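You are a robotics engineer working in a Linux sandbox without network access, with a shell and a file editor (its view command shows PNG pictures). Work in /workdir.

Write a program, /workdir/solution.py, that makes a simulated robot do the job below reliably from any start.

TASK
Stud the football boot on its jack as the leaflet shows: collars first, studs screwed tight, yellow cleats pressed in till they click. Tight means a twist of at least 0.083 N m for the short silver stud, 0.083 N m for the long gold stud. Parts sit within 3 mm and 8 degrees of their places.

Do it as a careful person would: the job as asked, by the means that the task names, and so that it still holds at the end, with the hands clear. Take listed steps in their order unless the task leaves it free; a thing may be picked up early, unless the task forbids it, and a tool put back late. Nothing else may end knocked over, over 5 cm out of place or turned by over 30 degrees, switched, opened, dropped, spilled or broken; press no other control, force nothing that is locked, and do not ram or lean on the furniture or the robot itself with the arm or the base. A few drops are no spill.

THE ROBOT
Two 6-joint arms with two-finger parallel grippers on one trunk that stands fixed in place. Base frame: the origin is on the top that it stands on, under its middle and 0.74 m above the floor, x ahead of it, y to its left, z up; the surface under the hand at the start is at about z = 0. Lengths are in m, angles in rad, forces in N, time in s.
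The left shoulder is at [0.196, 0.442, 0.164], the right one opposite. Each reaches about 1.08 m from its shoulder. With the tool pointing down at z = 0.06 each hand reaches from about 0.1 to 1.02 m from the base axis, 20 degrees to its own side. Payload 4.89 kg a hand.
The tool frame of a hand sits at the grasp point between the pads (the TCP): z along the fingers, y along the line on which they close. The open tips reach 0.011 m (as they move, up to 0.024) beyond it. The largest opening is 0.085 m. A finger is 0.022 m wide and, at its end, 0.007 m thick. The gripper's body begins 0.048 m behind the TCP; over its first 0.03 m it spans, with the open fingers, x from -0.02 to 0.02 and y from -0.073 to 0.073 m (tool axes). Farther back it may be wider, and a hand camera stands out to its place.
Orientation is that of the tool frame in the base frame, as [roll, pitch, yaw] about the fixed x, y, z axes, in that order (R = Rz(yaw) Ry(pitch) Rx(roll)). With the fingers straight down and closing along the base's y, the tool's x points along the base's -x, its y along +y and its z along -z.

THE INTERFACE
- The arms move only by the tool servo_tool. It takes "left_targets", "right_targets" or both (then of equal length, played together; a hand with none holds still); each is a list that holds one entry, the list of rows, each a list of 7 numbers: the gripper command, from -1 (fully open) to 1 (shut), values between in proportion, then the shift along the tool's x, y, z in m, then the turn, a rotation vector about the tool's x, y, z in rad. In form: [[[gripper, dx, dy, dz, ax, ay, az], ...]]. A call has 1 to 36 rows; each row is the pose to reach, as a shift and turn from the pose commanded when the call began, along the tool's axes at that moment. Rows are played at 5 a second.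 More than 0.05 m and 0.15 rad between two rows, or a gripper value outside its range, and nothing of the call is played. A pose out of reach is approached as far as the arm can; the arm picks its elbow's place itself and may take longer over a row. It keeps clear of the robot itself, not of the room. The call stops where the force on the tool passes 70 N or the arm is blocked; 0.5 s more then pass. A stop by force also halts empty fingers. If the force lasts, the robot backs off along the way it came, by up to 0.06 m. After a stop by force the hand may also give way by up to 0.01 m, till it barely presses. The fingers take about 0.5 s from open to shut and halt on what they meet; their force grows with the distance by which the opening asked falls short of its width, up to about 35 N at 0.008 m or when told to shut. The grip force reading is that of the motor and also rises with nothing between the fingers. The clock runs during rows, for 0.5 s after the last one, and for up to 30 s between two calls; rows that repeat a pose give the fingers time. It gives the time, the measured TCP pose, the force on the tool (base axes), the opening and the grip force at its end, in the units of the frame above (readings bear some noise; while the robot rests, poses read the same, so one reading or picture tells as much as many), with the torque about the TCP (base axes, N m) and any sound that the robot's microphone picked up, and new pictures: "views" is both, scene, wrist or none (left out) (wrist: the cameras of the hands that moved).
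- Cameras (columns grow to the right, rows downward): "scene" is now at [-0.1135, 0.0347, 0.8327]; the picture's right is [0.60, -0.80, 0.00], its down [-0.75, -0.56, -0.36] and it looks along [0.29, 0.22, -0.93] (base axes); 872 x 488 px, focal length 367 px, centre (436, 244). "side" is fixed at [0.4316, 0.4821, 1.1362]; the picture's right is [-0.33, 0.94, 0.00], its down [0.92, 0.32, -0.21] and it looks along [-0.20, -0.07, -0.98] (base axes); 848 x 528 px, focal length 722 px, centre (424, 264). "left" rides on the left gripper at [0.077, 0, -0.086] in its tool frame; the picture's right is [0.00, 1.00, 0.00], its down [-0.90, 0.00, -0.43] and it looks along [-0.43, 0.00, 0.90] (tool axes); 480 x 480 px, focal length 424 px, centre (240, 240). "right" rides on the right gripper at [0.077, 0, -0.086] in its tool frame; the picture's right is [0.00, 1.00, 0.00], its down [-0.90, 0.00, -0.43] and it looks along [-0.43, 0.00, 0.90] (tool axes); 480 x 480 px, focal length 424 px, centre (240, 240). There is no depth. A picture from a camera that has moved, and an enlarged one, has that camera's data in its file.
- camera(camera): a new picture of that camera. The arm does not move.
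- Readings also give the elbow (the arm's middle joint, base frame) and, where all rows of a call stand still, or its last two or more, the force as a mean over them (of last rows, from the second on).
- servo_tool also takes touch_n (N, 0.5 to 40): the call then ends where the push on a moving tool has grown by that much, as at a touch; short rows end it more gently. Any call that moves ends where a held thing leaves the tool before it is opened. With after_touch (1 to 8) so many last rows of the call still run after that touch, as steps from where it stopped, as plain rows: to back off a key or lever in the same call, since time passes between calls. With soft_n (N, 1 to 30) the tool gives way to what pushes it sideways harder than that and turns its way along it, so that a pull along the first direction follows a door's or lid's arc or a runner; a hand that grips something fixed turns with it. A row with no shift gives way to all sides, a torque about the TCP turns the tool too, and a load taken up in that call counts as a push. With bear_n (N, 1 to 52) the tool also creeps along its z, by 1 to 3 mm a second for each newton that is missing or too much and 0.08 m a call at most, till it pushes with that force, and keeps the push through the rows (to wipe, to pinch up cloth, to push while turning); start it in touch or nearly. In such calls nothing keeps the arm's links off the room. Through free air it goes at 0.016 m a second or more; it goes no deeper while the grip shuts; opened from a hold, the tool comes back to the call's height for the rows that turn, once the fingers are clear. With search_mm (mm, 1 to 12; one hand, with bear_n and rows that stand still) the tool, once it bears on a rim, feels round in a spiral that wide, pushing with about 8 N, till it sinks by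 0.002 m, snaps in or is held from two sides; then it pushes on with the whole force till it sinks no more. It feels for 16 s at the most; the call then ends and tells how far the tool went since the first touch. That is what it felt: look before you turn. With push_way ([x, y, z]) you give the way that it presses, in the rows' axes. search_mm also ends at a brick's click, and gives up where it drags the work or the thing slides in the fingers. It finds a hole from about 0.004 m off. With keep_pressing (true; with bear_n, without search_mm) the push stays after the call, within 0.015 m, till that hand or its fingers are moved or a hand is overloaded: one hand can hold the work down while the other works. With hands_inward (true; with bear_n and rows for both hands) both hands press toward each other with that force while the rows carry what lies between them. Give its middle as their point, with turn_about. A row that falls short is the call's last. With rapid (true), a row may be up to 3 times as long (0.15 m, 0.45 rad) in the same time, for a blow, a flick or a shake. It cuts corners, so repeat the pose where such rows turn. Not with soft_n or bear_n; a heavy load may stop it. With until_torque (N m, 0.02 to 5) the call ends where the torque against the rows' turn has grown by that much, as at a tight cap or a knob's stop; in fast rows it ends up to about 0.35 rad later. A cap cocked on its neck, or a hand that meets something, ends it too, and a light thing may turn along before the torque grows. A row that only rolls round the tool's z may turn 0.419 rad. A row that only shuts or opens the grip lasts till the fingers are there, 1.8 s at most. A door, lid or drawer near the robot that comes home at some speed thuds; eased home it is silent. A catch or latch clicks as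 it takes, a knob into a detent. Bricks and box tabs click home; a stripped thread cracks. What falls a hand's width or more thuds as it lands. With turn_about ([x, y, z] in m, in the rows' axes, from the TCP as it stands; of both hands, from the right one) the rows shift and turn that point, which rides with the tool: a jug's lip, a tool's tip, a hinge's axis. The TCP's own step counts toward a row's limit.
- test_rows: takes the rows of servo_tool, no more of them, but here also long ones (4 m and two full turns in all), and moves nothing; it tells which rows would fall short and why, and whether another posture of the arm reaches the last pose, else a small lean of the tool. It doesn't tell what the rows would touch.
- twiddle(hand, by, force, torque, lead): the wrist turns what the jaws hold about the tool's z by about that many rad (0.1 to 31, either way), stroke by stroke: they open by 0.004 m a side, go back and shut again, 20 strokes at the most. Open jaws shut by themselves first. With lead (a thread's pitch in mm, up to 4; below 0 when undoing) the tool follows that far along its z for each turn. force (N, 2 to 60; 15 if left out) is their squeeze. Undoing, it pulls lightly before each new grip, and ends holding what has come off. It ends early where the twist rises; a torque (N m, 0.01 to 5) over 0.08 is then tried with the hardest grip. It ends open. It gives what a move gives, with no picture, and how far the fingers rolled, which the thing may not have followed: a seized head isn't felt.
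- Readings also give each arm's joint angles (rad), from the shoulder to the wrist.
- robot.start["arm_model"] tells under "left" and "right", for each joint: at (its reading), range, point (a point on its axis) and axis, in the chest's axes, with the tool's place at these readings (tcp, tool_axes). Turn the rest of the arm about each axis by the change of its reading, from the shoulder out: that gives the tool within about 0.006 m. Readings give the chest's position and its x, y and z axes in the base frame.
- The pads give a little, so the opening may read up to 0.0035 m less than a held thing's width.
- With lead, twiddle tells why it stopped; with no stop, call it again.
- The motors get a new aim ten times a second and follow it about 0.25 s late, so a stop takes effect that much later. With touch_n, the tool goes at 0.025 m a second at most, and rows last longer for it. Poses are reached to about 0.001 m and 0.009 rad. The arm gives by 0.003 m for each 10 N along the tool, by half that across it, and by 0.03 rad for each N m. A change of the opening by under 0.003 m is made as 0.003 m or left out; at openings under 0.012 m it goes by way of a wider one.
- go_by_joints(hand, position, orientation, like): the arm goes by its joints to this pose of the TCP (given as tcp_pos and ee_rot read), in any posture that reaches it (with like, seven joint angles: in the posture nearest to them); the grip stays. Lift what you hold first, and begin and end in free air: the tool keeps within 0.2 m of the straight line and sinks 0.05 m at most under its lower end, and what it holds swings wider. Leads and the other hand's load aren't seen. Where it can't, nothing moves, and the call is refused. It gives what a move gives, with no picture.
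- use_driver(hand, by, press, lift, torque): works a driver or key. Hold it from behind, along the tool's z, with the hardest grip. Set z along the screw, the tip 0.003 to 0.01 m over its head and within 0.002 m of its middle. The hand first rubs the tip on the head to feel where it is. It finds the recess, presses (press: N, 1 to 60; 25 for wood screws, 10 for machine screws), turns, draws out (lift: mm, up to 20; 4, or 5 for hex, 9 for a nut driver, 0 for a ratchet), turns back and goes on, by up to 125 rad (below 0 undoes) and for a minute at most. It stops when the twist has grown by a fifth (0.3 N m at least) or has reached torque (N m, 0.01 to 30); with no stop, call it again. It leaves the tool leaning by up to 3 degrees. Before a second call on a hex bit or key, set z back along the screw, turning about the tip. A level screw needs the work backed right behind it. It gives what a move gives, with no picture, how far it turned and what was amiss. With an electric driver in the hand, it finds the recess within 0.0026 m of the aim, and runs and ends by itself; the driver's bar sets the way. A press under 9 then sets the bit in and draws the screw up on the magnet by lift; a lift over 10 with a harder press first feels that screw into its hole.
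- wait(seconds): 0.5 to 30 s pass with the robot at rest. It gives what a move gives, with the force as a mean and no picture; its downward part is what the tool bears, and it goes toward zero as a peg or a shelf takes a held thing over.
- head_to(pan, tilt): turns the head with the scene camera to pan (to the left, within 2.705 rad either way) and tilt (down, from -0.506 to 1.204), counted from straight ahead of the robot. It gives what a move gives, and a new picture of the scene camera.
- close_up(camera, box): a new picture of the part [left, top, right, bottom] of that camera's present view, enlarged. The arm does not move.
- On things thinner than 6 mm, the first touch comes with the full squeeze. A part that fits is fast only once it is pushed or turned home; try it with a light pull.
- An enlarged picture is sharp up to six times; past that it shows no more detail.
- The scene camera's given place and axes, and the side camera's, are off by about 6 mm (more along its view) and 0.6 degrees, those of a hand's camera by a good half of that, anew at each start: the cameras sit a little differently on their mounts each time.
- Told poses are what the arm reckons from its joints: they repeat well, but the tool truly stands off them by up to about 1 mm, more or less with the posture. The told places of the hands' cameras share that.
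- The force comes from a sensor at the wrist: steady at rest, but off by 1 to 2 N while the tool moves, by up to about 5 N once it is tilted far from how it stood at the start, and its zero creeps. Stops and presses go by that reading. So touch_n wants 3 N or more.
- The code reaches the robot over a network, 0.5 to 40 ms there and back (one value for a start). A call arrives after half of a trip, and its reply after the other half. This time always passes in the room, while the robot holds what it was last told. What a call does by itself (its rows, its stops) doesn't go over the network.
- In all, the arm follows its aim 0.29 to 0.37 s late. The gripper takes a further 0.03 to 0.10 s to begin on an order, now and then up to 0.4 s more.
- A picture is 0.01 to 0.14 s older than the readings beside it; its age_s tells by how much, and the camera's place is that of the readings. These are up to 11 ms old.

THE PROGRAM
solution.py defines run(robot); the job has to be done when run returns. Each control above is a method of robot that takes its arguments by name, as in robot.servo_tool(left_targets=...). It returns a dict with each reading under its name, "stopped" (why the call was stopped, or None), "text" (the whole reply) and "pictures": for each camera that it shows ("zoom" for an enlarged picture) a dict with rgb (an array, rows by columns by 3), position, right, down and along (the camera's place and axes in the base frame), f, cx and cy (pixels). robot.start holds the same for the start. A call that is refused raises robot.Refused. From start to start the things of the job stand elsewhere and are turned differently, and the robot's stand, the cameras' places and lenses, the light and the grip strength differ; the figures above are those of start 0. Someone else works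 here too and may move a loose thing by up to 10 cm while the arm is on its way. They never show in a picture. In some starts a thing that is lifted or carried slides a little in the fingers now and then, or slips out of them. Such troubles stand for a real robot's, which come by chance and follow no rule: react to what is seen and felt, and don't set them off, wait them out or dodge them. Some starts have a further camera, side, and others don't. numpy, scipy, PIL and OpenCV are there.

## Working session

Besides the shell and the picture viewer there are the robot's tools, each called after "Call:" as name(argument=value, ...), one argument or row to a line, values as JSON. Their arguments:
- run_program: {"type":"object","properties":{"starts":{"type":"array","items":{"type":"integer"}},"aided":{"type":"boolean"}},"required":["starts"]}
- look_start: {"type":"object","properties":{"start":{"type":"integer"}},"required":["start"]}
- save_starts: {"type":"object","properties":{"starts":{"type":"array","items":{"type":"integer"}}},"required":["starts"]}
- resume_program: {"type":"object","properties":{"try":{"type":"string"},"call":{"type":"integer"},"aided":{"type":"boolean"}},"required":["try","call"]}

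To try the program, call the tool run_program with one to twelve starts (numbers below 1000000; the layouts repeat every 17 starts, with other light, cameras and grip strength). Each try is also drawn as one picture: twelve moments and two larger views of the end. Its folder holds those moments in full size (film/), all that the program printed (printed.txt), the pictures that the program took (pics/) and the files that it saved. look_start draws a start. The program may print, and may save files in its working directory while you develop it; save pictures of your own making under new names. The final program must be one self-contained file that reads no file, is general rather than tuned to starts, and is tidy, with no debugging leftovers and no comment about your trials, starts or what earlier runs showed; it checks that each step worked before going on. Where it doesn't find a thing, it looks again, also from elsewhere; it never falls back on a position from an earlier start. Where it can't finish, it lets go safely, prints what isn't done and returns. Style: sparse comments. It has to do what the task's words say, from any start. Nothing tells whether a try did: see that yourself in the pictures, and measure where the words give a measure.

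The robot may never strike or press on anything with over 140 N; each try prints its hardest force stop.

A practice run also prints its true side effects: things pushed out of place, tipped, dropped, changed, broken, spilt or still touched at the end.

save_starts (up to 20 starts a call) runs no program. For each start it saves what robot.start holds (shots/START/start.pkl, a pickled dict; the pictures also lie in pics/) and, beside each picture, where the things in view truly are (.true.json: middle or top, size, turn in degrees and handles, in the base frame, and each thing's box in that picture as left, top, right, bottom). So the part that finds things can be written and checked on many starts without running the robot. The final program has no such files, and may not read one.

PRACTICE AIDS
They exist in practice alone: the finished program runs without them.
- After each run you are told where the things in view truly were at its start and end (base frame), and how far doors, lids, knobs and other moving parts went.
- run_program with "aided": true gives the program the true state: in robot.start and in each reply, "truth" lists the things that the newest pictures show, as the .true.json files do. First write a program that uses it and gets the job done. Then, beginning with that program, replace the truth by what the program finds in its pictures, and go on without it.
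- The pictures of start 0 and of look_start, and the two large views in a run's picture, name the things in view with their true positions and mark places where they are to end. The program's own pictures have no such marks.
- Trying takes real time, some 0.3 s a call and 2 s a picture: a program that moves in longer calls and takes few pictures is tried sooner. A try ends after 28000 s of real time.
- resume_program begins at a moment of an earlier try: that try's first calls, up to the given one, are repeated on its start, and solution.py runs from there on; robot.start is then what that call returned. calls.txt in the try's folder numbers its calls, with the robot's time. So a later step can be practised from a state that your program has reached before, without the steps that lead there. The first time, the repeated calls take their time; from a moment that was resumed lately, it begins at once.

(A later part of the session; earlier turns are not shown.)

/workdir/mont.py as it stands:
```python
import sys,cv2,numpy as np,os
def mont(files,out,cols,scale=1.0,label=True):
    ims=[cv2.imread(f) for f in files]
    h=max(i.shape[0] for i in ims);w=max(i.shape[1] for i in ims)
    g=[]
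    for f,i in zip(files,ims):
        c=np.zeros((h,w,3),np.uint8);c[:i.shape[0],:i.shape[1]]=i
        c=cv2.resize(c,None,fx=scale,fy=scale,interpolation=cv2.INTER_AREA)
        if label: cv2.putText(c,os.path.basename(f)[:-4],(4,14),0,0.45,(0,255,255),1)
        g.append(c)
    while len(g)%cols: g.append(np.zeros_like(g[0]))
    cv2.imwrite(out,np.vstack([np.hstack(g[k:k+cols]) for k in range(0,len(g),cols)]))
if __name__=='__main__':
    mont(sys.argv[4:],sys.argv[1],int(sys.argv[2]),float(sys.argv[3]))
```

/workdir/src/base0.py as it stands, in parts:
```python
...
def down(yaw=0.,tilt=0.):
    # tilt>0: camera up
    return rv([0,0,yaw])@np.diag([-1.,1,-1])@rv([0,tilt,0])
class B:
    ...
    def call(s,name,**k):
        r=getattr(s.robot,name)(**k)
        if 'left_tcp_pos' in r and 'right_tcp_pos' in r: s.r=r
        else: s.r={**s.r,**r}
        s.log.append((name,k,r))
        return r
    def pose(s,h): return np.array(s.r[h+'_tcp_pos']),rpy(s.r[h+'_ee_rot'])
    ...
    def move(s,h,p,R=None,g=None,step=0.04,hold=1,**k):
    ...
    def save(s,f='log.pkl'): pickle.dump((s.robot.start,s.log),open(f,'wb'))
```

Call:
run_program(
  starts=[4],
)

```text
start 4: the program ran to its end; ended at 49 s after 22 calls; force stops 0; side effects: none; picture: runs/003_start4/film.png
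truly, at the start (base frame, m): red stud collar middle [0.335, 0.24, 0.02], turned -90.0 degrees; red stud collar middle [0.336, 0.29, 0.02], turned -86.0 degrees; red stud collar middle [0.351, 0.34, 0.015], turned -85.0 degrees; red stud collar middle [0.372, 0.247, 0.012], turned -107.0 degrees; red stud collar middle [0.395, 0.29, 0.02], turned -90.0 degrees; red stud collar middle [0.395, 0.34, 0.02], turned -90.0 degrees; short silver stud middle [0.256, -0.21, 0.006], turned 65.0 degrees; short silver stud middle [0.243, 0.053, 0.006], turned -64.0 degrees; short silver stud middle [0.308, -0.042, 0.006], turned -49.0 degrees; short silver stud middle [0.551, -0.177, 0.006], turned -169.0 degrees; long gold stud middle [0.19, 0.082, 0.006], turned 112.0 degrees; long gold stud middle [0.53, -0.226, 0.006], turned -8.0 degrees; yellow cleat middle [0.584, -0.267, 0.004], turned -77.0 degrees; yellow cleat middle [0.471, -0.033, 0.004], turned 162.0 degrees; leaflet middle [0.619, 0.067, 0.133], turned -91.0 degrees; small brush wheel middle [0.395, -0.405, 0.017], turned -90.0 degrees
truly, at the end (base frame, m): red stud collar middle [0.335, 0.24, 0.02], turned -90.0 degrees; red stud collar middle [0.336, 0.29, 0.02], turned -86.0 degrees; red stud collar middle [0.351, 0.34, 0.015], turned -85.0 degrees; red stud collar middle [0.372, 0.247, 0.012], turned -107.0 degrees; red stud collar middle [0.395, 0.29, 0.02], turned -90.0 degrees; red stud collar middle [0.395, 0.34, 0.02], turned -90.0 degrees; short silver stud middle [0.256, -0.21, 0.006], turned 65.0 degrees; short silver stud middle [0.243, 0.053, 0.006], turned -64.0 degrees; short silver stud middle [0.308, -0.042, 0.006], turned -49.0 degrees; short silver stud middle [0.551, -0.177, 0.006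], turned -169.0 degrees; long gold stud middle [0.19, 0.082, 0.006], turned 112.0 degrees; long gold stud middle [0.53, -0.226, 0.006], turned -8.0 degrees; yellow cleat middle [0.584, -0.267, 0.004], turned -77.0 degrees; leaflet middle [0.619, 0.067, 0.133], turned -91.0 degrees; small brush wheel middle [0.395, -0.405, 0.017], turned -90.0 degrees; steel flange middle [0.275, -0.43, 0.004], turned -90.0 degrees
time: 2.1
left_tcp_pos: [0.5135, 0.2262, 0.3756]
left_ee_rot: [-3.14, 0.0, -3.141]
left_ft_force: [-0.3, 0.0, -0.2]
left_ft_torque: [0.0, -0.04, 0.0]
left_gripper_width: 0.0851
left_gripper_force: 0.0
left_joint angles: [0.129, -0.038, 0.0, 1.536, 1.497, 1.571, 0.129]
left_elbow: [0.043, 0.415, 0.5891]
right_tcp_pos: [0.3998, -0.1801, 0.1999]
right_ee_rot: [3.141, 0.002, 3.141]
right_ft_force: [0.5, 0.4, 0.2]
right_ft_torque: [-0.05, 0.08, 0.02]
right_gripper_width: 0.0851
right_gripper_force: 0.0
right_joint angles: [0.286, -0.171, 0.0, 2.11, 1.939, 1.571, 0.286]
right_elbow: [-0.0118, -0.434, 0.5831]
right joints allow a turn about the tool's z of: [2.618, -3.316]
chest position: [0.0, -0.0001, 0.1641]
chest axes: [[1.0, 0.0, 0.0], [0.0, 1.0, 0.0], [0.0, 0.0, 1.0]]
head pan, tilt: [0.077, 1.063]
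dict_keys(['stopped', 'text', 'time', 'left_tcp_pos', 'left_ee_rot', 'left_ft_force', 'left_ft_torque', 'left_gripper_width', 'left_gripper_force', 'left_joint angles', 'left_elbow', 'right_tcp_pos', 'right_ee_rot', 'right_ft_force', 'right_ft_torque', 'right_gripper_width', 'right_gripper_force', 'right_joint angles', 'right_elbow', "right joints allow a turn about the tool's z of", 'chest position', 'chest axes', 'head pan, tilt', 'pictures'])
[ 0.4001 -0.1802  0.0998] [3.141, 0.0, 3.141] [0.286, -0.024, 0.0, 2.278, 2.253, 1.571, 0.286] 3.5
[ 0.3996 -0.1799  0.1004] [3.14, 0.002, -1.639] [0.286, -0.026, 0.0, 2.276, 2.25, 1.569, -1.218] 7.0
[ 0.4006 -0.1798  0.0997] [-3.14, 0.0, 1.64] [0.288, -0.023, 0.0, 2.274, 2.251, 1.571, 1.789] 13.1
[ 0.3998 -0.1806  0.1   ] [-3.138, -0.436, -3.14] [0.229, 0.168, 0.0, 2.005, 1.747, 1.478, 0.206] 16.5
[ 0.2553 -0.2093  0.0406] [3.138, -0.004, -3.14] [0.335, -0.255, 0.0, 2.667, 2.409, 1.567, 0.333] 18.1
[ 0.2559 -0.2098  0.0398] [-3.14, -0.004, -2.049] [0.339, -0.248, 0.0, 2.667, 2.417, 1.574, -0.754] 21.0
[0.3999 0.0505 0.2491] [-3.134, 0.0, 3.142] [0.714, 0.199, 0.0, 1.6, 1.796, 1.576, 0.714] 26.3
[ 0.3998 -0.0005  0.2   ] [3.138, 0.0, -3.142] [0.639, 0.136, 0.0, 1.81, 1.948, 1.567, 0.637] 27.6
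[0.4001 0.1003 0.2003] [3.138, 0.0, -3.142] [0.773, 0.323, 0.0, 1.573, 1.897, 1.569, 0.773] 29.0
[0.4001 0.05   0.2206] [-3.142, 0.0, -1.639] [0.712, 0.215, 0.0, 1.66, 1.874, 1.571, -0.792] 32.5
```

```bash
cd /workdir; ls runs/003_start4/pics/*.png; python3 mont.py my/a.png 4 0.9 runs/003_start4/pics/0{01,02,03,04,05,06,07,08,10,11,12,13}*.png
```

```text
runs/003_start4/pics/000_left.png
runs/003_start4/pics/000_right.png
runs/003_start4/pics/000_scene.png
runs/003_start4/pics/000_side.png
runs/003_start4/pics/001_right.png
runs/003_start4/pics/002_right.png
runs/003_start4/pics/003_right.png
runs/003_start4/pics/005_right.png
runs/003_start4/pics/007_right.png
runs/003_start4/pics/008_right.png
runs/003_start4/pics/010_right.png
runs/003_start4/pics/011_zoom.png
runs/003_start4/pics/014_right.png
runs/003_start4/pics/015_right.png
runs/003_start4/pics/016_right.png
runs/003_start4/pics/018_right.png
runs/003_start4/pics/019_right.png
runs/003_start4/pics/019_scene.png
runs/003_start4/pics/021_right.png
runs/003_start4/pics/022_zoom.png
runs/003_start4/pics/023_right.png
runs/003_start4/pics/023_scene.png
runs/003_start4/pics/024_zoom.png
runs/003_start4/pics/025_left.png
runs/003_start4/pics/025_scene.png
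runs/003_start4/pics/027_left.png[ WARN:0@0.051] global loadsave.cpp:275 findDecoder imread_('runs/003_start4/pics/004*.png'): can't open/read file: check file path/integrity
[ WARN:0@0.060] global loadsave.cpp:275 findDecoder imread_('runs/003_start4/pics/006*.png'): can't open/read file: check file path/integrity
[ WARN:0@0.094] global loadsave.cpp:275 findDecoder imread_('runs/003_start4/pics/012*.png'): can't open/read file: check file path/integrity
[ WARN:0@0.094] global loadsave.cpp:275 findDecoder imread_('runs/003_start4/pics/013*.png'): can't open/read file: check file path/integrity
Traceback (most recent call last):
  File "/workdir/mont.py", line 14, in <module>
    mont(sys.argv[4:],sys.argv[1],int(sys.argv[2]),float(sys.argv[3]))
    ~~~~^^^^^^^^^^^^^^^^^^^^^^^^^^^^^^^^^^^^^^^^^^^^^^^^^^^^^^^^^^^^^^
  File "/workdir/mont.py", line 4, in mont
    h=max(i.shape[0] for i in ims);w=max(i.shape[1] for i in ims)
  File "/workdir/mont.py", line 4, in <genexpr>
    h=max(i.shape[0] for i in ims);w=max(i.shape[1] for i in ims)
          ^^^^^^^
AttributeError: 'NoneType' object has no attribute 'shape'
```

View /workdir/my/a.png

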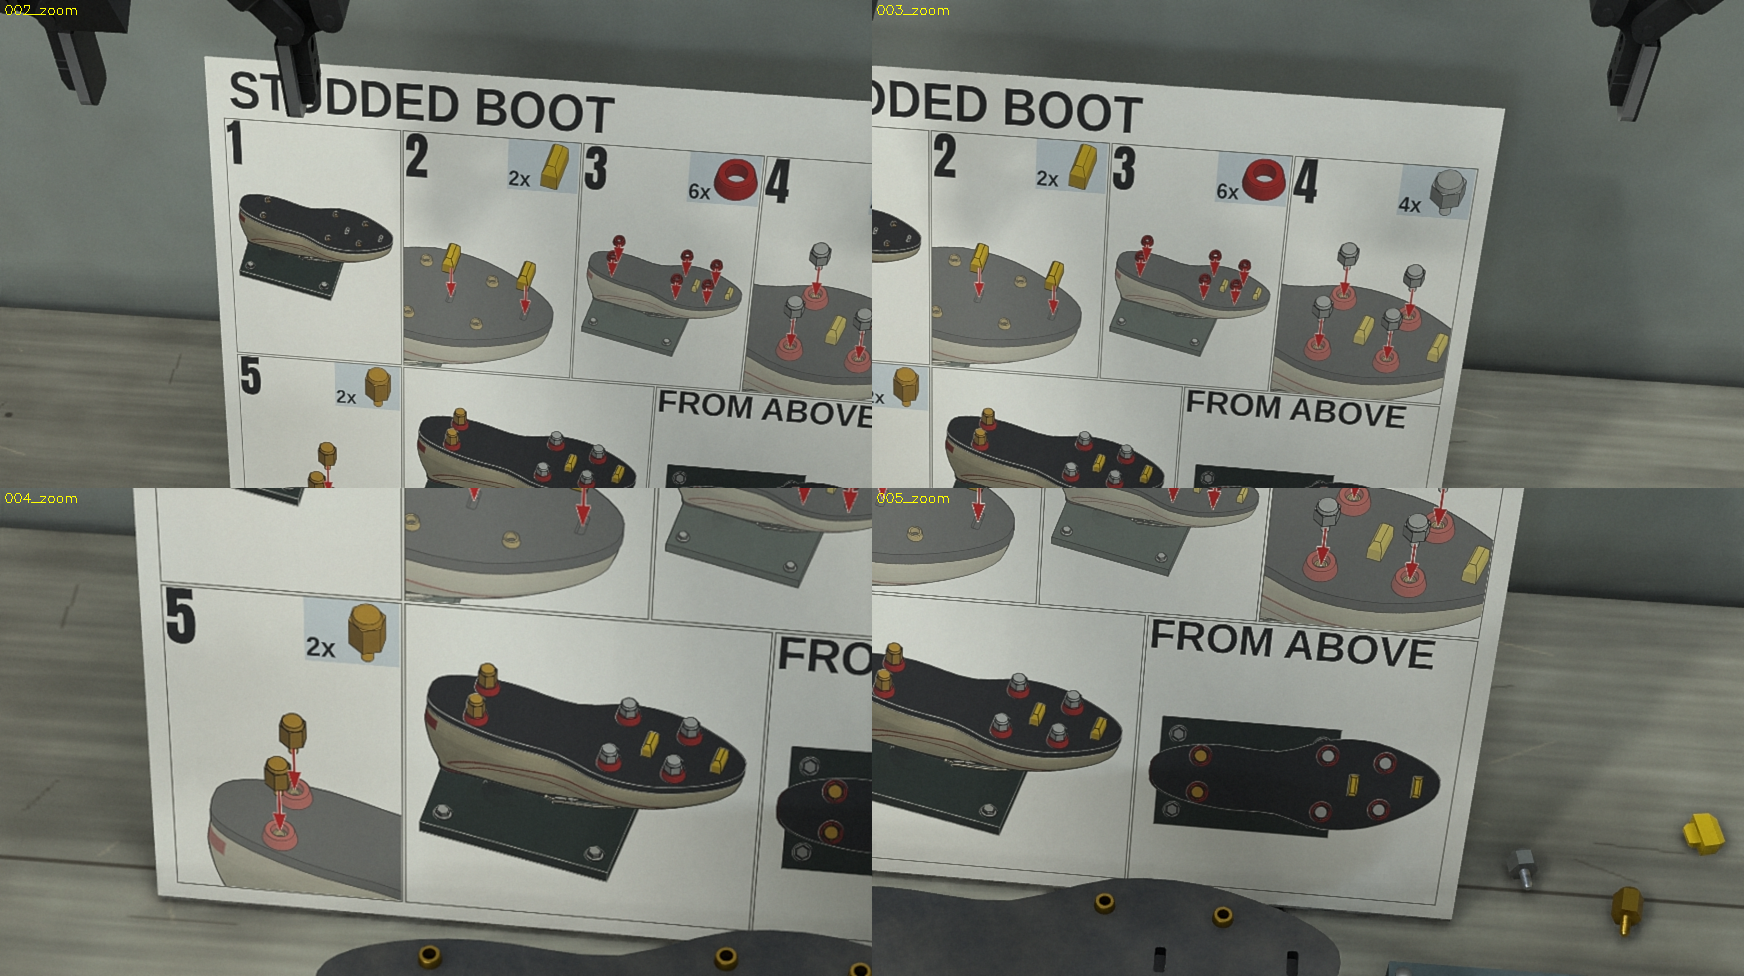

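```bash
cd /workdir; cd runs/003_start4/pics; python3 /workdir/mont.py /workdir/my/a.png 4 0.9 0{01,02,03,05,07,08,10,14,15,16,18}_right.png 011_zoom.png;  python3 /workdir/mont.py /workdir/my/b.png 3 0.7 021_right.png 022_zoom.png 024_zoom.png 025_left.png 025_scene.png 027_left.png
```

```text
(no output)
```

View /workdir/my/a.png

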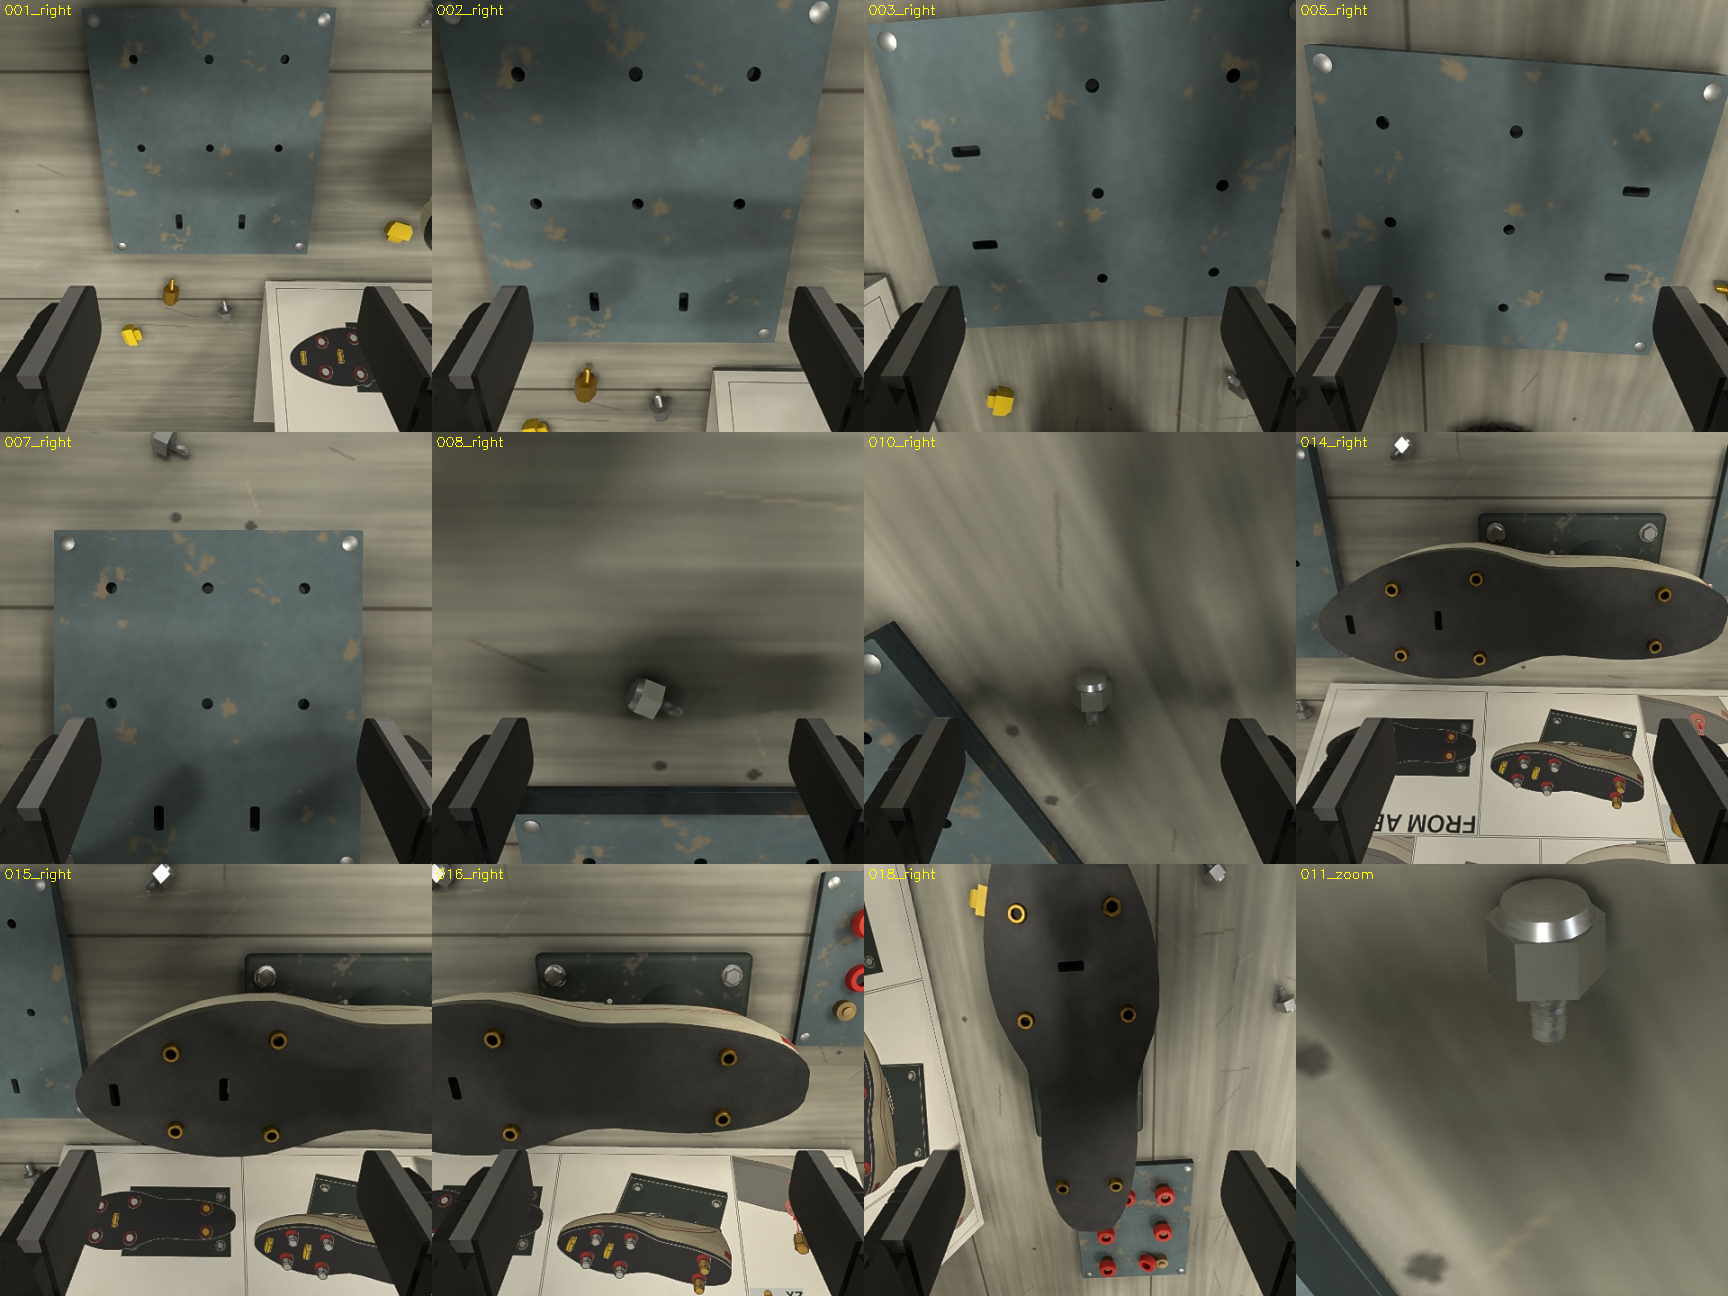

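View /workdir/my/b.png

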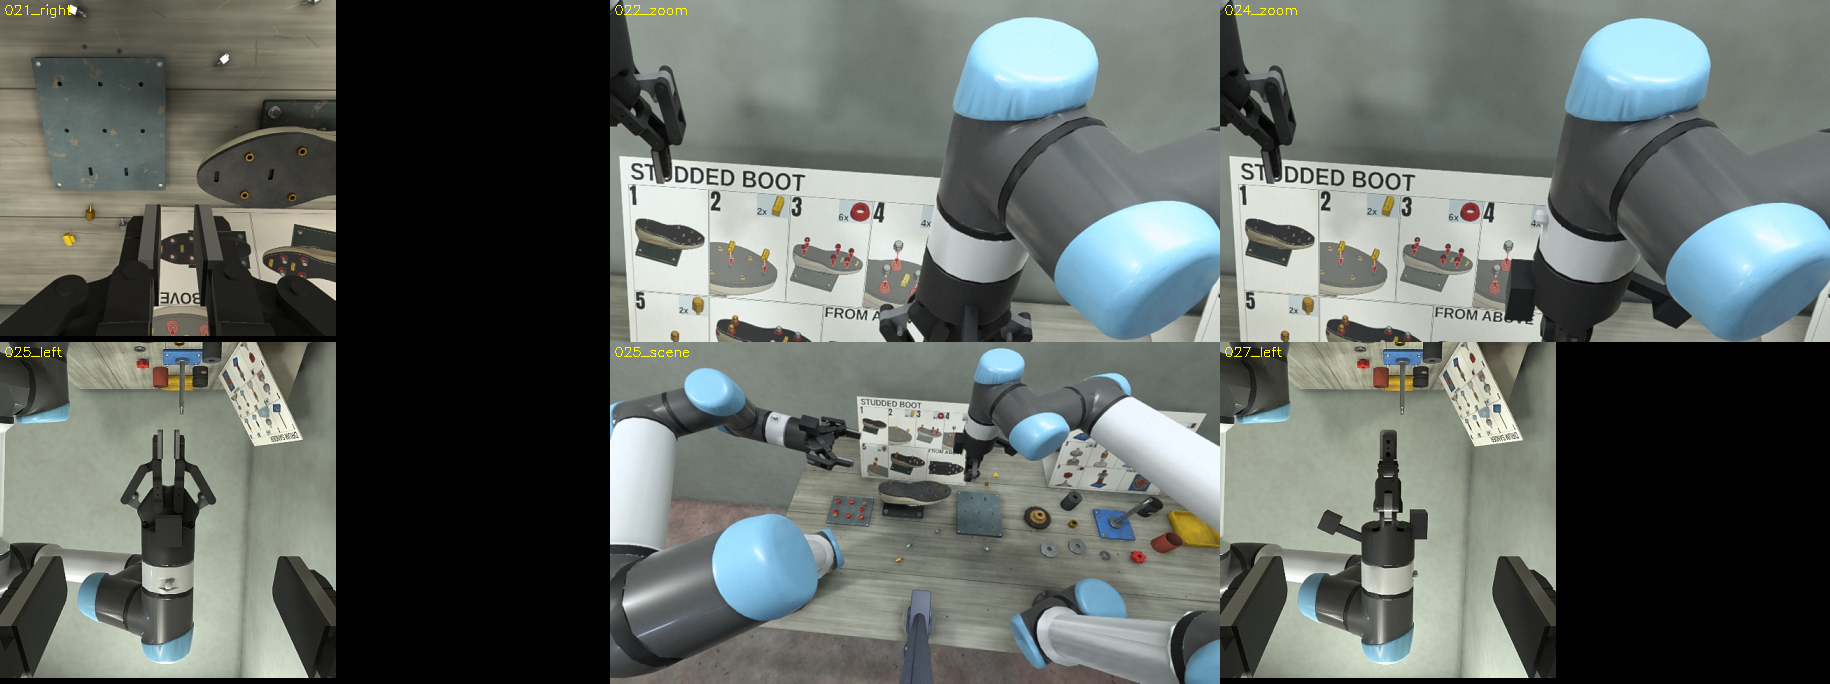

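```bash
cd /workdir; cat > tl.py <<'E'
import numpy as np, json, cv2, pickle
from scipy.spatial.transform import Rotation as Rot
np.set_printoptions(precision=4,suppress=True,linewidth=200)
def rpy(a): return Rot.from_euler('xyz',a).as_matrix()
def load(f):
    d=json.load(open(f+'.json')); d={k:np.array(v) if isinstance(v,list) else v for k,v in d.items()}
    d['rgb']=cv2.imread(f+'.png')[:,:,::-1]; return d
def proj(c,P):
    d=np.asarray(P)-c['position']; z=d@c['along']
    return np.stack([c['cx']+c['f']*(d@c['right'])/z,c['cy']+c['f']*(d@c['down'])/z],-1)
def ray(c,uv):
    uv=np.asarray(uv,float)
    d=c['along']+((uv[...,:1]-c['cx'])*c['right']+(uv[...,1:]-c['cy'])*c['down'])/c['f']
    return d/np.linalg.norm(d,axis=-1,keepdims=True)
def onz(c,uv,z):
    d=ray(c,uv); return c['position']+d*((z-c['position'][2])/d[...,2:])
def tri(obs):
    A=np.zeros((3,3));b=np.zeros(3)
    for c,uv in obs:
        d=ray(c,uv);M=np.eye(3)-np.outer(d,d);A+=M;b+=M@c['position']
    return np.linalg.solve(A,b)
def rect(c,o,ex,ey,xr,yr,res,grid=None):
    xs=np.arange(xr[0],xr[1],res);ys=np.arange(yr[0],yr[1],res)
    P=np.asarray(o)+xs[None,:,None]*np.asarray(ex)+ys[:,None,None]*np.asarray(ey)
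    uv=(proj(c,P)-0.5).astype(np.float32)
    im=cv2.remap(np.ascontiguousarray(c['rgb'][:,:,::-1]),uv[...,0],uv[...,1],cv2.INTER_CUBIC)
    if grid:
        o2=im.copy()
        for x in np.arange(np.ceil(xr[0]/grid)*grid,xr[1],grid):
            i=int(round((x-xr[0])/res));cv2.line(o2,(i,0),(i,len(ys)),(255,255,0),1);cv2.putText(im,'%g'%round(x*1000,1),(i+1,10),0,0.35,(0,0,255),1);cv2.putText(o2,'%g'%round(x*1000,1),(i+1,10),0,0.35,(0,0,255),1)
        for y in np.arange(np.ceil(yr[0]/grid)*grid,yr[1],grid):
            i=int(round((y-yr[0])/res));cv2.line(o2,(0,i),(len(xs),i),(255,255,0),1);cv2.putText(im,'%g'%round(y*1000,1),(1,i-1),0,0.35,(0,0,255),1);cv2.putText(o2,'%g'%round(y*1000,1),(1,i-1),0,0.35,(0,0,255),1)
        im=cv2.addWeighted(im,0.7,o2,0.3,0)
    return im
E
python3 - <<'E'
from tl import *
st,log=pickle.load(open('runs/003_start4/log.pkl','rb'))
ims=[]
for k,ax in ((-3,1),(-1,0)):
    r=log[k][2]; c=r['pictures']['left']; rr=log[k if k==-3 else -2][2]
    p=np.array(rr['right_tcp_pos']);R=rpy(rr['right_ee_rot'])
    ims.append(rect(c,p,R[:,ax],R[:,2],(-0.16,0.16),(-0.33,0.05),0.0004,0.02))
cv2.imwrite('my/a.png',np.hstack(ims))
for n,k,r in log: print(n, list(r.keys()) if n!='servo_tool' else '')
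E
```

```text
servo_tool 
servo_tool 
servo_tool 
servo_tool 
servo_tool 
servo_tool 
servo_tool 
close_up ['stopped', 'text', '3.00 times; it has an f, cx and cy of its own', 'pictures']
servo_tool 
servo_tool 
servo_tool 
servo_tool 
servo_tool 
servo_tool 
servo_tool 
camera ['stopped', 'text', 'taken', 'pictures']
close_up ['stopped', 'text', '2.87 times; it has an f, cx and cy of its own', 'pictures']
servo_tool 
close_up ['stopped', 'text', '2.87 times; it has an f, cx and cy of its own', 'pictures']
servo_tool 
servo_tool 
camera ['stopped', 'text', 'taken', 'pictures']
```

View /workdir/my/a.png

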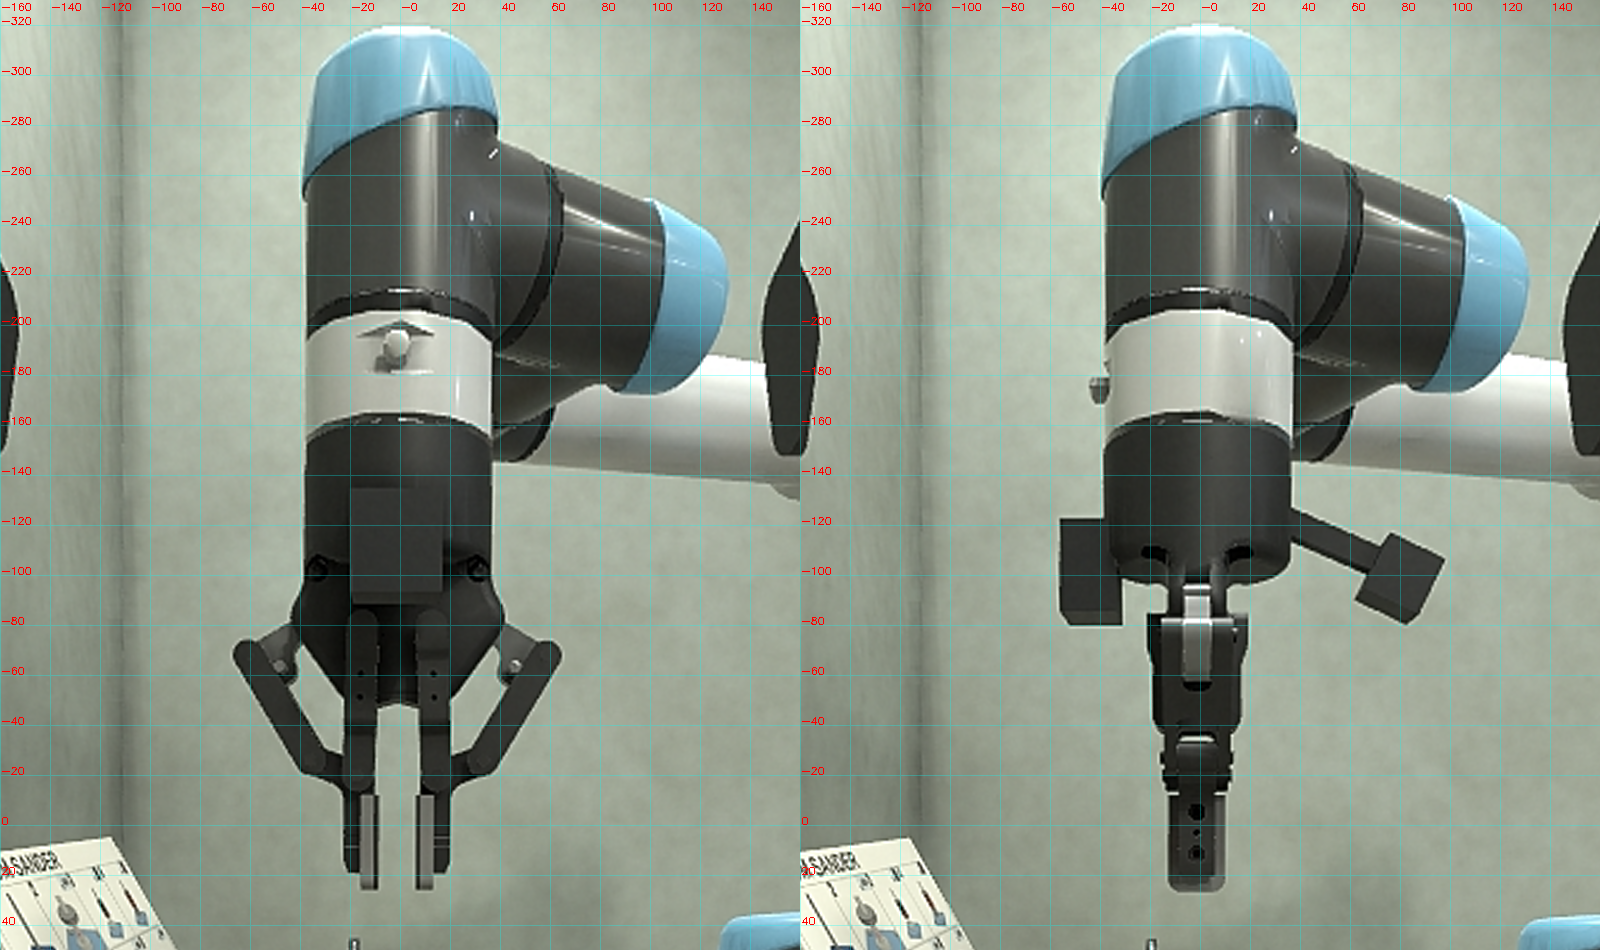

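```bash
cd /workdir; cat > ba0.py <<'E'
from tl import *
from scipy.optimize import least_squares
st,log=pickle.load(open('runs/003_start4/log.pkl','rb'))
views=[(r['pictures']['right'],np.array(r['right_tcp_pos']),rpy(r['right_ee_rot'])) for n,k,r in log if n=='servo_tool' and 'right' in r['pictures']]
for c,p,R in views:
    print(R.T@(c['position']-p),R.T@c['along'],R.T@c['right'])
def blob(c,uv,r):
    g=c['rgb'].astype(np.float32).mean(2)
    u,v=uv
    for it in range(3):
        x0,y0=int(u-r),int(v-r)
        if x0<0 or y0<0 or x0+2*r+1>480 or y0+2*r+1>480: return None
        w=g[y0:y0+2*r+1,x0:x0+2*r+1]
        bg=np.median(w);lo=w.min()
        if bg-lo<15: return None
        m=(w<lo+0.55*(bg-lo)).astype(np.uint8)
        n,lab,s,cen=cv2.connectedComponentsWithStats(m)
        k=1+np.argmax(s[1:,4])
        mm=cv2.dilate((lab==k).astype(np.uint8),np.ones((3,3)))
        ww=np.clip((lo+0.8*(bg-lo)-w)/(0.45*(bg-lo)),0,1)*mm
        yy,xx=np.mgrid[:w.shape[0],:w.shape[1]]
        u,v=x0+(ww*xx).sum()/ww.sum()+.5,y0+(ww*yy).sum()/ww.sum()+.5
    return np.array([u,v]),ww.sum()
c=views[1][0]
pts=[onz(c,np.array(q)/0.9,0.012) for q in [(518-432,74),(636-432,74),(754-432,74),(536-432,203),(637-432,203),(739-432,203),(594-432,301),(683-432,301)]]
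obs=[]
for i in range(5):
    for j,P in enumerate(pts):
        b=blob(views[i][0],proj(views[i][0],P),22)
        if b and b[1]<450: obs.append((i,j,b[0]))
c=views[7][0]
ins=[(1391,590),(1476,579),(1664,594),(1400,655),(1479,659),(1655,647),(1350,624),(1438,620)]
c2=views[10][0]
i2={0:(1111,906),1:(1128,1014),2:(1116,1186),3:(1016,914),4:(1025,1021),5:(1062,1189),7:(1070,966)}
for j in i2:
    P=tri([(c,(np.array(ins[j])-[1296,432])/.9),(c2,(np.array(i2[j])-[864,864])/.9)]);print(j,P)
for j in range(8):
    pts.append(onz(c,(np.array(ins[j])-[1296,432])/.9,P[2]))
def fit(obs,pts):
    def cam(c,x):
        Rc=np.stack([c['right'],c['down'],c['along']],1)
        R2=Rc@Rot.from_rotvec(x[3:6]).as_matrix()
        return dict(c,position=c['position']+Rc@x[:3],right=R2[:,0],down=R2[:,1],along=R2[:,2])
    def res(x):
        P=x[6:].reshape(-1,3)
        return np.concatenate([proj(cam(views[i][0],x),P[j])-uv for i,j,uv in obs]+[x[:3]/0.004*.3,x[3:6]/0.007*.3,(x[6:]-np.ravel(pts))*1])
    s=least_squares(res,np.r_[np.zeros(6),np.ravel(pts)],loss='soft_l1',f_scale=0.5,x_scale=0.001)
    return s,cam
s,cam=fit(obs,pts)
print(s.x[:6],s.x[6:].reshape(-1,3)[:8]);
for (i,j,uv),e in zip(obs,s.fun[:2*len(obs)].reshape(-1,2)): print(i,j,e)
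cv=[cam(v[0],s.x) for v in views]
for j in i2:
    P=tri([(cv[7],(np.array(ins[j])-[1296,432]+.5)/.9),(cv[10],(np.array(i2[j])-[864,864]+.5)/.9)]);print(j,P)
pickle.dump(cv,open('my/cv.pkl','wb'))
z=st=None
c=log[7][2]['pictures']['zoom'];c=cam(c,s.x)
pickle.dump(c,open('my/cz.pkl','wb'))
E
python3 ba0.py
```

```text
[ 0.0778 -0.0006 -0.0862] [-0.4299 -0.0001  0.9029] [-0.0001  1.      0.0002]
[ 0.0783 -0.0004 -0.0861] [-0.4304  0.0001  0.9027] [-0.      1.     -0.0001]
[ 0.0773  0.0008 -0.086 ] [-0.4297 -0.0003  0.903 ] [0.0001 1.     0.0004]
[ 0.0766 -0.0011 -0.086 ] [-0.4311  0.0008  0.9023] [-0.0007  1.     -0.0012]
[ 0.0782 -0.0004 -0.0854] [-0.431   0.0005  0.9024] [-0.0004  1.     -0.0007]
[ 0.078  -0.0003 -0.0862] [-0.4304 -0.0011  0.9026] [-0.0011  1.      0.0008]
[ 0.0777  0.0009 -0.0859] [-0.431  -0.0005  0.9024] [-0.0006  1.      0.0002]
[ 0.0782 -0.0002 -0.0862] [-0.4311  0.0005  0.9022] [-0.0006  1.     -0.0008]
[ 0.0783 -0.0004 -0.0861] [-0.4309  0.0005  0.9024] [-0.0001  1.     -0.0005]
[ 0.0781 -0.0003 -0.0861] [-0.431  -0.0009  0.9023] [0.     1.     0.0009]
[ 0.0774  0.0011 -0.086 ] [-0.4308 -0.0017  0.9024] [-0.0005  1.      0.0016]
[ 0.0779 -0.0006 -0.0862] [-0.4301  0.0007  0.9028] [-0.0003  1.     -0.0009]
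[ 0.0774  0.0015 -0.0864] [-0.4307 -0.0011  0.9025] [-0.0008  1.      0.0008]
0 [ 0.383  -0.021   0.1273]
1 [0.3765 0.0272 0.1264]
2 [0.385  0.1336 0.1263]
3 [ 0.4241 -0.0209  0.1269]
4 [0.4269 0.0273 0.1258]
5 [0.418  0.1339 0.1263]
7 [0.4027 0.0033 0.1225]
[-0.004  -0.0023 -0.0044 -0.0016 -0.0037 -0.0033] [[ 0.3338 -0.2406  0.0161]
 [ 0.3337 -0.1904  0.0162]
 [ 0.3336 -0.1401  0.0164]
 [ 0.3941 -0.2405  0.0161]
 [ 0.394  -0.1902  0.0162]
 [ 0.3939 -0.1401  0.0163]
 [ 0.4542 -0.2152  0.0162]
 [ 0.4541 -0.165   0.0162]]
0 0 [-0.1075 -0.1301]
0 1 [ 0.0617 -0.1827]
0 2 [ 0.1184 -0.1604]
0 3 [ 0.0017 -0.103 ]
0 4 [ 0.0389 -0.0495]
0 5 [ 0.0415 -0.0216]
0 6 [-0.0269  0.1542]
0 7 [ 0.158  -0.0878]
1 0 [0.3296 0.2733]
1 1 [0.1301 0.2459]
1 2 [-0.1971  0.2254]
1 3 [0.2745 0.1624]
1 4 [-0.0177  0.2623]
1 5 [-0.0603  0.1554]
1 6 [0.1943 0.1728]
1 7 [0.1248 0.0727]
2 0 [-0.1514 -0.2911]
2 1 [-0.0137 -0.2032]
2 2 [0.008  0.1663]
2 3 [ 0.0398 -0.0994]
2 4 [ 0.0192 -0.1831]
2 5 [-0.0785 -0.0408]
2 6 [ 0.2497 -0.3813]
2 7 [-0.0319 -0.1405]
3 0 [-0.7304  0.1613]
3 1 [-0.1544  0.05  ]
3 2 [-0.086 -0.218]
3 3 [-0.1087 -0.0253]
3 4 [-0.0457  0.0025]
3 5 [-0.0763 -0.0422]
3 6 [-0.0889  0.0625]
3 7 [-0.1515  0.0363]
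4 0 [ 0.1503 -0.0268]
4 1 [0.0211 0.004 ]
4 2 [-0.2614 -0.044 ]
4 3 [-0.1542  0.0443]
4 4 [ 0.1752 -0.1142]
4 5 [ 0.0277 -0.1178]
4 6 [0.2127 0.1386]
4 7 [-0.0206  0.1377]
0 [ 0.3847 -0.0267  0.1212]
1 [0.3778 0.0238 0.1211]
2 [0.3866 0.1345 0.1212]
3 [ 0.4276 -0.0264  0.1218]
4 [0.4302 0.0238 0.1214]
5 [0.4209 0.1346 0.1216]
7 [ 0.4053 -0.0012  0.1172]
```

```bash
cd /workdir; cat >> src/base0.py <<'E'
MOUNT=np.array([0.077,0,-0.086])
def proj(c,P):
    d=np.asarray(P)-c['position']; z=d@c['along']
    return np.stack([c['cx']+c['f']*(d@c['right'])/z,c['cy']+c['f']*(d@c['down'])/z],-1)
def lookat(b,h,P,yaw,tilt,dist,zoom=None):
    R=down(yaw,tilt)
    al=R@np.array([-0.43,0,0.903])
    p=np.asarray(P)-al*dist-R@MOUNT
    r=b.move(h,p,R,views='wrist',hold=2)
    if zoom:
        u,v=proj(r['pictures'][h],P); s=240/zoom
        b.call('close_up',camera=h,box=[u-s,v-s,u+s,v+s])
    print(P,yaw,tilt,b.pose(h)[0],p)
E
cat > src/e2.py <<'E'
def run(robot):
    b=B(robot)
    h='right'
    b.move(h,[0.45,-0.24,0.25],down())
    lookat(b,h,[0.53,-0.226,0.006],0,0.444,0.14,5)
    lookat(b,h,[0.584,-0.267,0.004],0,0.444,0.15,5)
    lookat(b,h,[0.584,-0.267,0.004],0,-0.6,0.16,5)
    b.move(h,[0.5,-0.27,0.15],down())
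    b.move(h,[0.5,-0.27,0.15],down(1.35))
    lookat(b,h,[0.584,-0.267,0.004],1.35,-0.6,0.16,5)
    b.move(h,[0.4,-0.24,0.2],down(0))
    lookat(b,h,[0.256,-0.21,0.006],0,0.444,0.14,5)
    b.move(h,[0.33,-0.1,0.25],down(0))
    lookat(b,h,[0.405,-0.02,0.117],0,0.444,0.15,3)
    lookat(b,h,[0.384,-0.026,0.117],0,-0.6,0.16,6)
    b.move(h,[0.25,-0.05,0.2],down(0,-0.3))
    lookat(b,h,[0.405,0.0,0.07],0,-0.6,0.3)
    b.move(h,[0.33,-0.2,0.2],down(0,-0.3))
    b.move(h,[0.33,-0.2,0.2],down(1.57,-0.3))
    lookat(b,h,[0.42,-0.07,0.07],1.57,-0.7,0.25)
    lookat(b,h,[0.58,-0.14,0.12],1.57,-0.9,0.3)
    b.move(h,[0.35,-0.25,0.3],down(0))
    h='left'
    b.move(h,[0.40,0.29,0.25],down())
    lookat(b,h,[0.365,0.29,0.02],0,0.444,0.2)
    lookat(b,h,[0.372,0.247,0.012],0,0.444,0.15,5)
    b.move(h,[0.40,0.29,0.2],down(-1.57))
    lookat(b,h,[0.345,0.34,0.015],-1.57,-0.7,0.17,4)
    lookat(b,h,[0.395,0.34,0.015],-1.57,-0.7,0.17,5)
    lookat(b,h,[0.405,0.15,0.07],-1.57,-0.7,0.25)
    b.call('close_up',camera='scene',box=[380,330,510,440])
    b.save()
E
cat src/base0.py src/e2.py > solution.py
```

```text
(no output)
```

Call:
run_program(
  starts=[4],
)

```text
start 4: the program ran to its end; ended at 60 s after 37 calls; force stops 0; side effects: none; picture: runs/004_start4/film.png
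truly, at the start (base frame, m): red stud collar middle [0.335, 0.24, 0.02], turned -90.0 degrees; red stud collar middle [0.336, 0.29, 0.02], turned -86.0 degrees; red stud collar middle [0.351, 0.34, 0.015], turned -85.0 degrees; red stud collar middle [0.372, 0.247, 0.012], turned -107.0 degrees; red stud collar middle [0.395, 0.29, 0.02], turned -90.0 degrees; red stud collar middle [0.395, 0.34, 0.02], turned -90.0 degrees; short silver stud middle [0.256, -0.21, 0.006], turned 65.0 degrees; short silver stud middle [0.243, 0.053, 0.006], turned -64.0 degrees; short silver stud middle [0.308, -0.042, 0.006], turned -49.0 degrees; short silver stud middle [0.551, -0.177, 0.006], turned -169.0 degrees; long gold stud middle [0.19, 0.082, 0.006], turned 112.0 degrees; long gold stud middle [0.53, -0.226, 0.006], turned -8.0 degrees; yellow cleat middle [0.584, -0.267, 0.004], turned -77.0 degrees; yellow cleat middle [0.471, -0.033, 0.004], turned 162.0 degrees; leaflet middle [0.619, 0.067, 0.133], turned -91.0 degrees; small brush wheel middle [0.395, -0.405, 0.017], turned -90.0 degrees
truly, at the end (base frame, m): red stud collar middle [0.335, 0.24, 0.02], turned -90.0 degrees; red stud collar middle [0.336, 0.29, 0.02], turned -86.0 degrees; red stud collar middle [0.351, 0.34, 0.015], turned -85.0 degrees; red stud collar middle [0.372, 0.247, 0.012], turned -107.0 degrees; red stud collar middle [0.395, 0.29, 0.02], turned -90.0 degrees; red stud collar middle [0.395, 0.34, 0.02], turned -90.0 degrees; short silver stud middle [0.256, -0.21, 0.006], turned 65.0 degrees; short silver stud middle [0.243, 0.053, 0.006], turned -64.0 degrees; short silver stud middle [0.308, -0.042, 0.006], turned -49.0 degrees; short silver stud middle [0.551, -0.177, 0.006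], turned -169.0 degrees; long gold stud middle [0.19, 0.082, 0.006], turned 112.0 degrees; long gold stud middle [0.53, -0.226, 0.006], turned -8.0 degrees; yellow cleat middle [0.584, -0.267, 0.004], turned -77.0 degrees; yellow cleat middle [0.471, -0.033, 0.004], turned 162.0 degrees; leaflet middle [0.619, 0.067, 0.133], turned -91.0 degrees; small brush wheel middle [0.395, -0.405, 0.017], turned -90.0 degrees
[0.53, -0.226, 0.006] 0 0.444 [ 0.5624 -0.2258  0.0348] [ 0.5625 -0.226   0.0353]
stopped stopped in row 3 (right hand): the arm was blocked (hand on something outside); the commanded pose is now the measured one
[0.584, -0.267, 0.004] 0 0.444 [ 0.5805 -0.2519  0.0405] [ 0.6165 -0.267   0.0433]
[0.584, -0.267, 0.004] 0 -0.6 [ 0.5577 -0.2671  0.0567] [ 0.5577 -0.267   0.0569]
[0.584, -0.267, 0.004] 1.35 -0.6 [ 0.5781 -0.2931  0.0566] [ 0.5783 -0.2926  0.0569]
[0.256, -0.21, 0.006] 0 0.444 [ 0.2887 -0.2095  0.0355] [ 0.2885 -0.21    0.0353]
[0.405, -0.02, 0.117] 0 0.444 [ 0.4375 -0.0202  0.1549] [ 0.4375 -0.02    0.1563]
[0.384, -0.026, 0.117] 0 -0.6 [ 0.3575 -0.0263  0.1707] [ 0.3577 -0.026   0.1699]
[0.405, 0.0, 0.07] 0 -0.6 [0.2571 0.0003 0.1929] [0.2577 0.     0.1932]
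[0.42, -0.07, 0.07] 1.57 -0.7 [ 0.419  -0.1828  0.1571] [ 0.4199 -0.1834  0.1572]
[0.58, -0.14, 0.12] 1.57 -0.9 [ 0.5805 -0.317   0.1937] [ 0.5799 -0.3172  0.1942]
[0.365, 0.29, 0.02] 0 0.444 [0.3973 0.2906 0.1092] [0.3975 0.29   0.1093]
[0.372, 0.247, 0.012] 0 0.444 [0.4057 0.2484 0.0527] [0.4045 0.247  0.0513]
[0.345, 0.34, 0.015] -1.57 -0.7 [0.3451 0.3801 0.0698] [0.345  0.3805 0.0691]
[0.395, 0.34, 0.015] -1.57 -0.7 [0.3955 0.3808 0.0686] [0.395  0.3805 0.0691]
[0.405, 0.15, 0.07] -1.57 -0.7 [0.4043 0.2629 0.1573] [0.4049 0.2634 0.1572]
```

```bash
cd /workdir; cd runs/004_start4/pics; ls *.png | tr '\n' ' '; python3 /workdir/mont.py /workdir/my/a.png 4 0.9 *zoom.png;  python3 /workdir/mont.py /workdir/my/b.png 4 0.9 $(ls *right.png *left.png | grep -v 000)
```

```text
000_left.png 000_right.png 000_scene.png 000_side.png 002_right.png 003_zoom.png 004_right.png 006_zoom.png 007_right.png 008_zoom.png 012_right.png 013_zoom.png 016_right.png 017_zoom.png 019_right.png 021_zoom.png 022_right.png 023_zoom.png 025_right.png 030_right.png 031_right.png 035_left.png 036_left.png 038_zoom.png 040_left.png 042_zoom.png 043_left.png 044_zoom.png 045_left.png 046_zoom.png 
```

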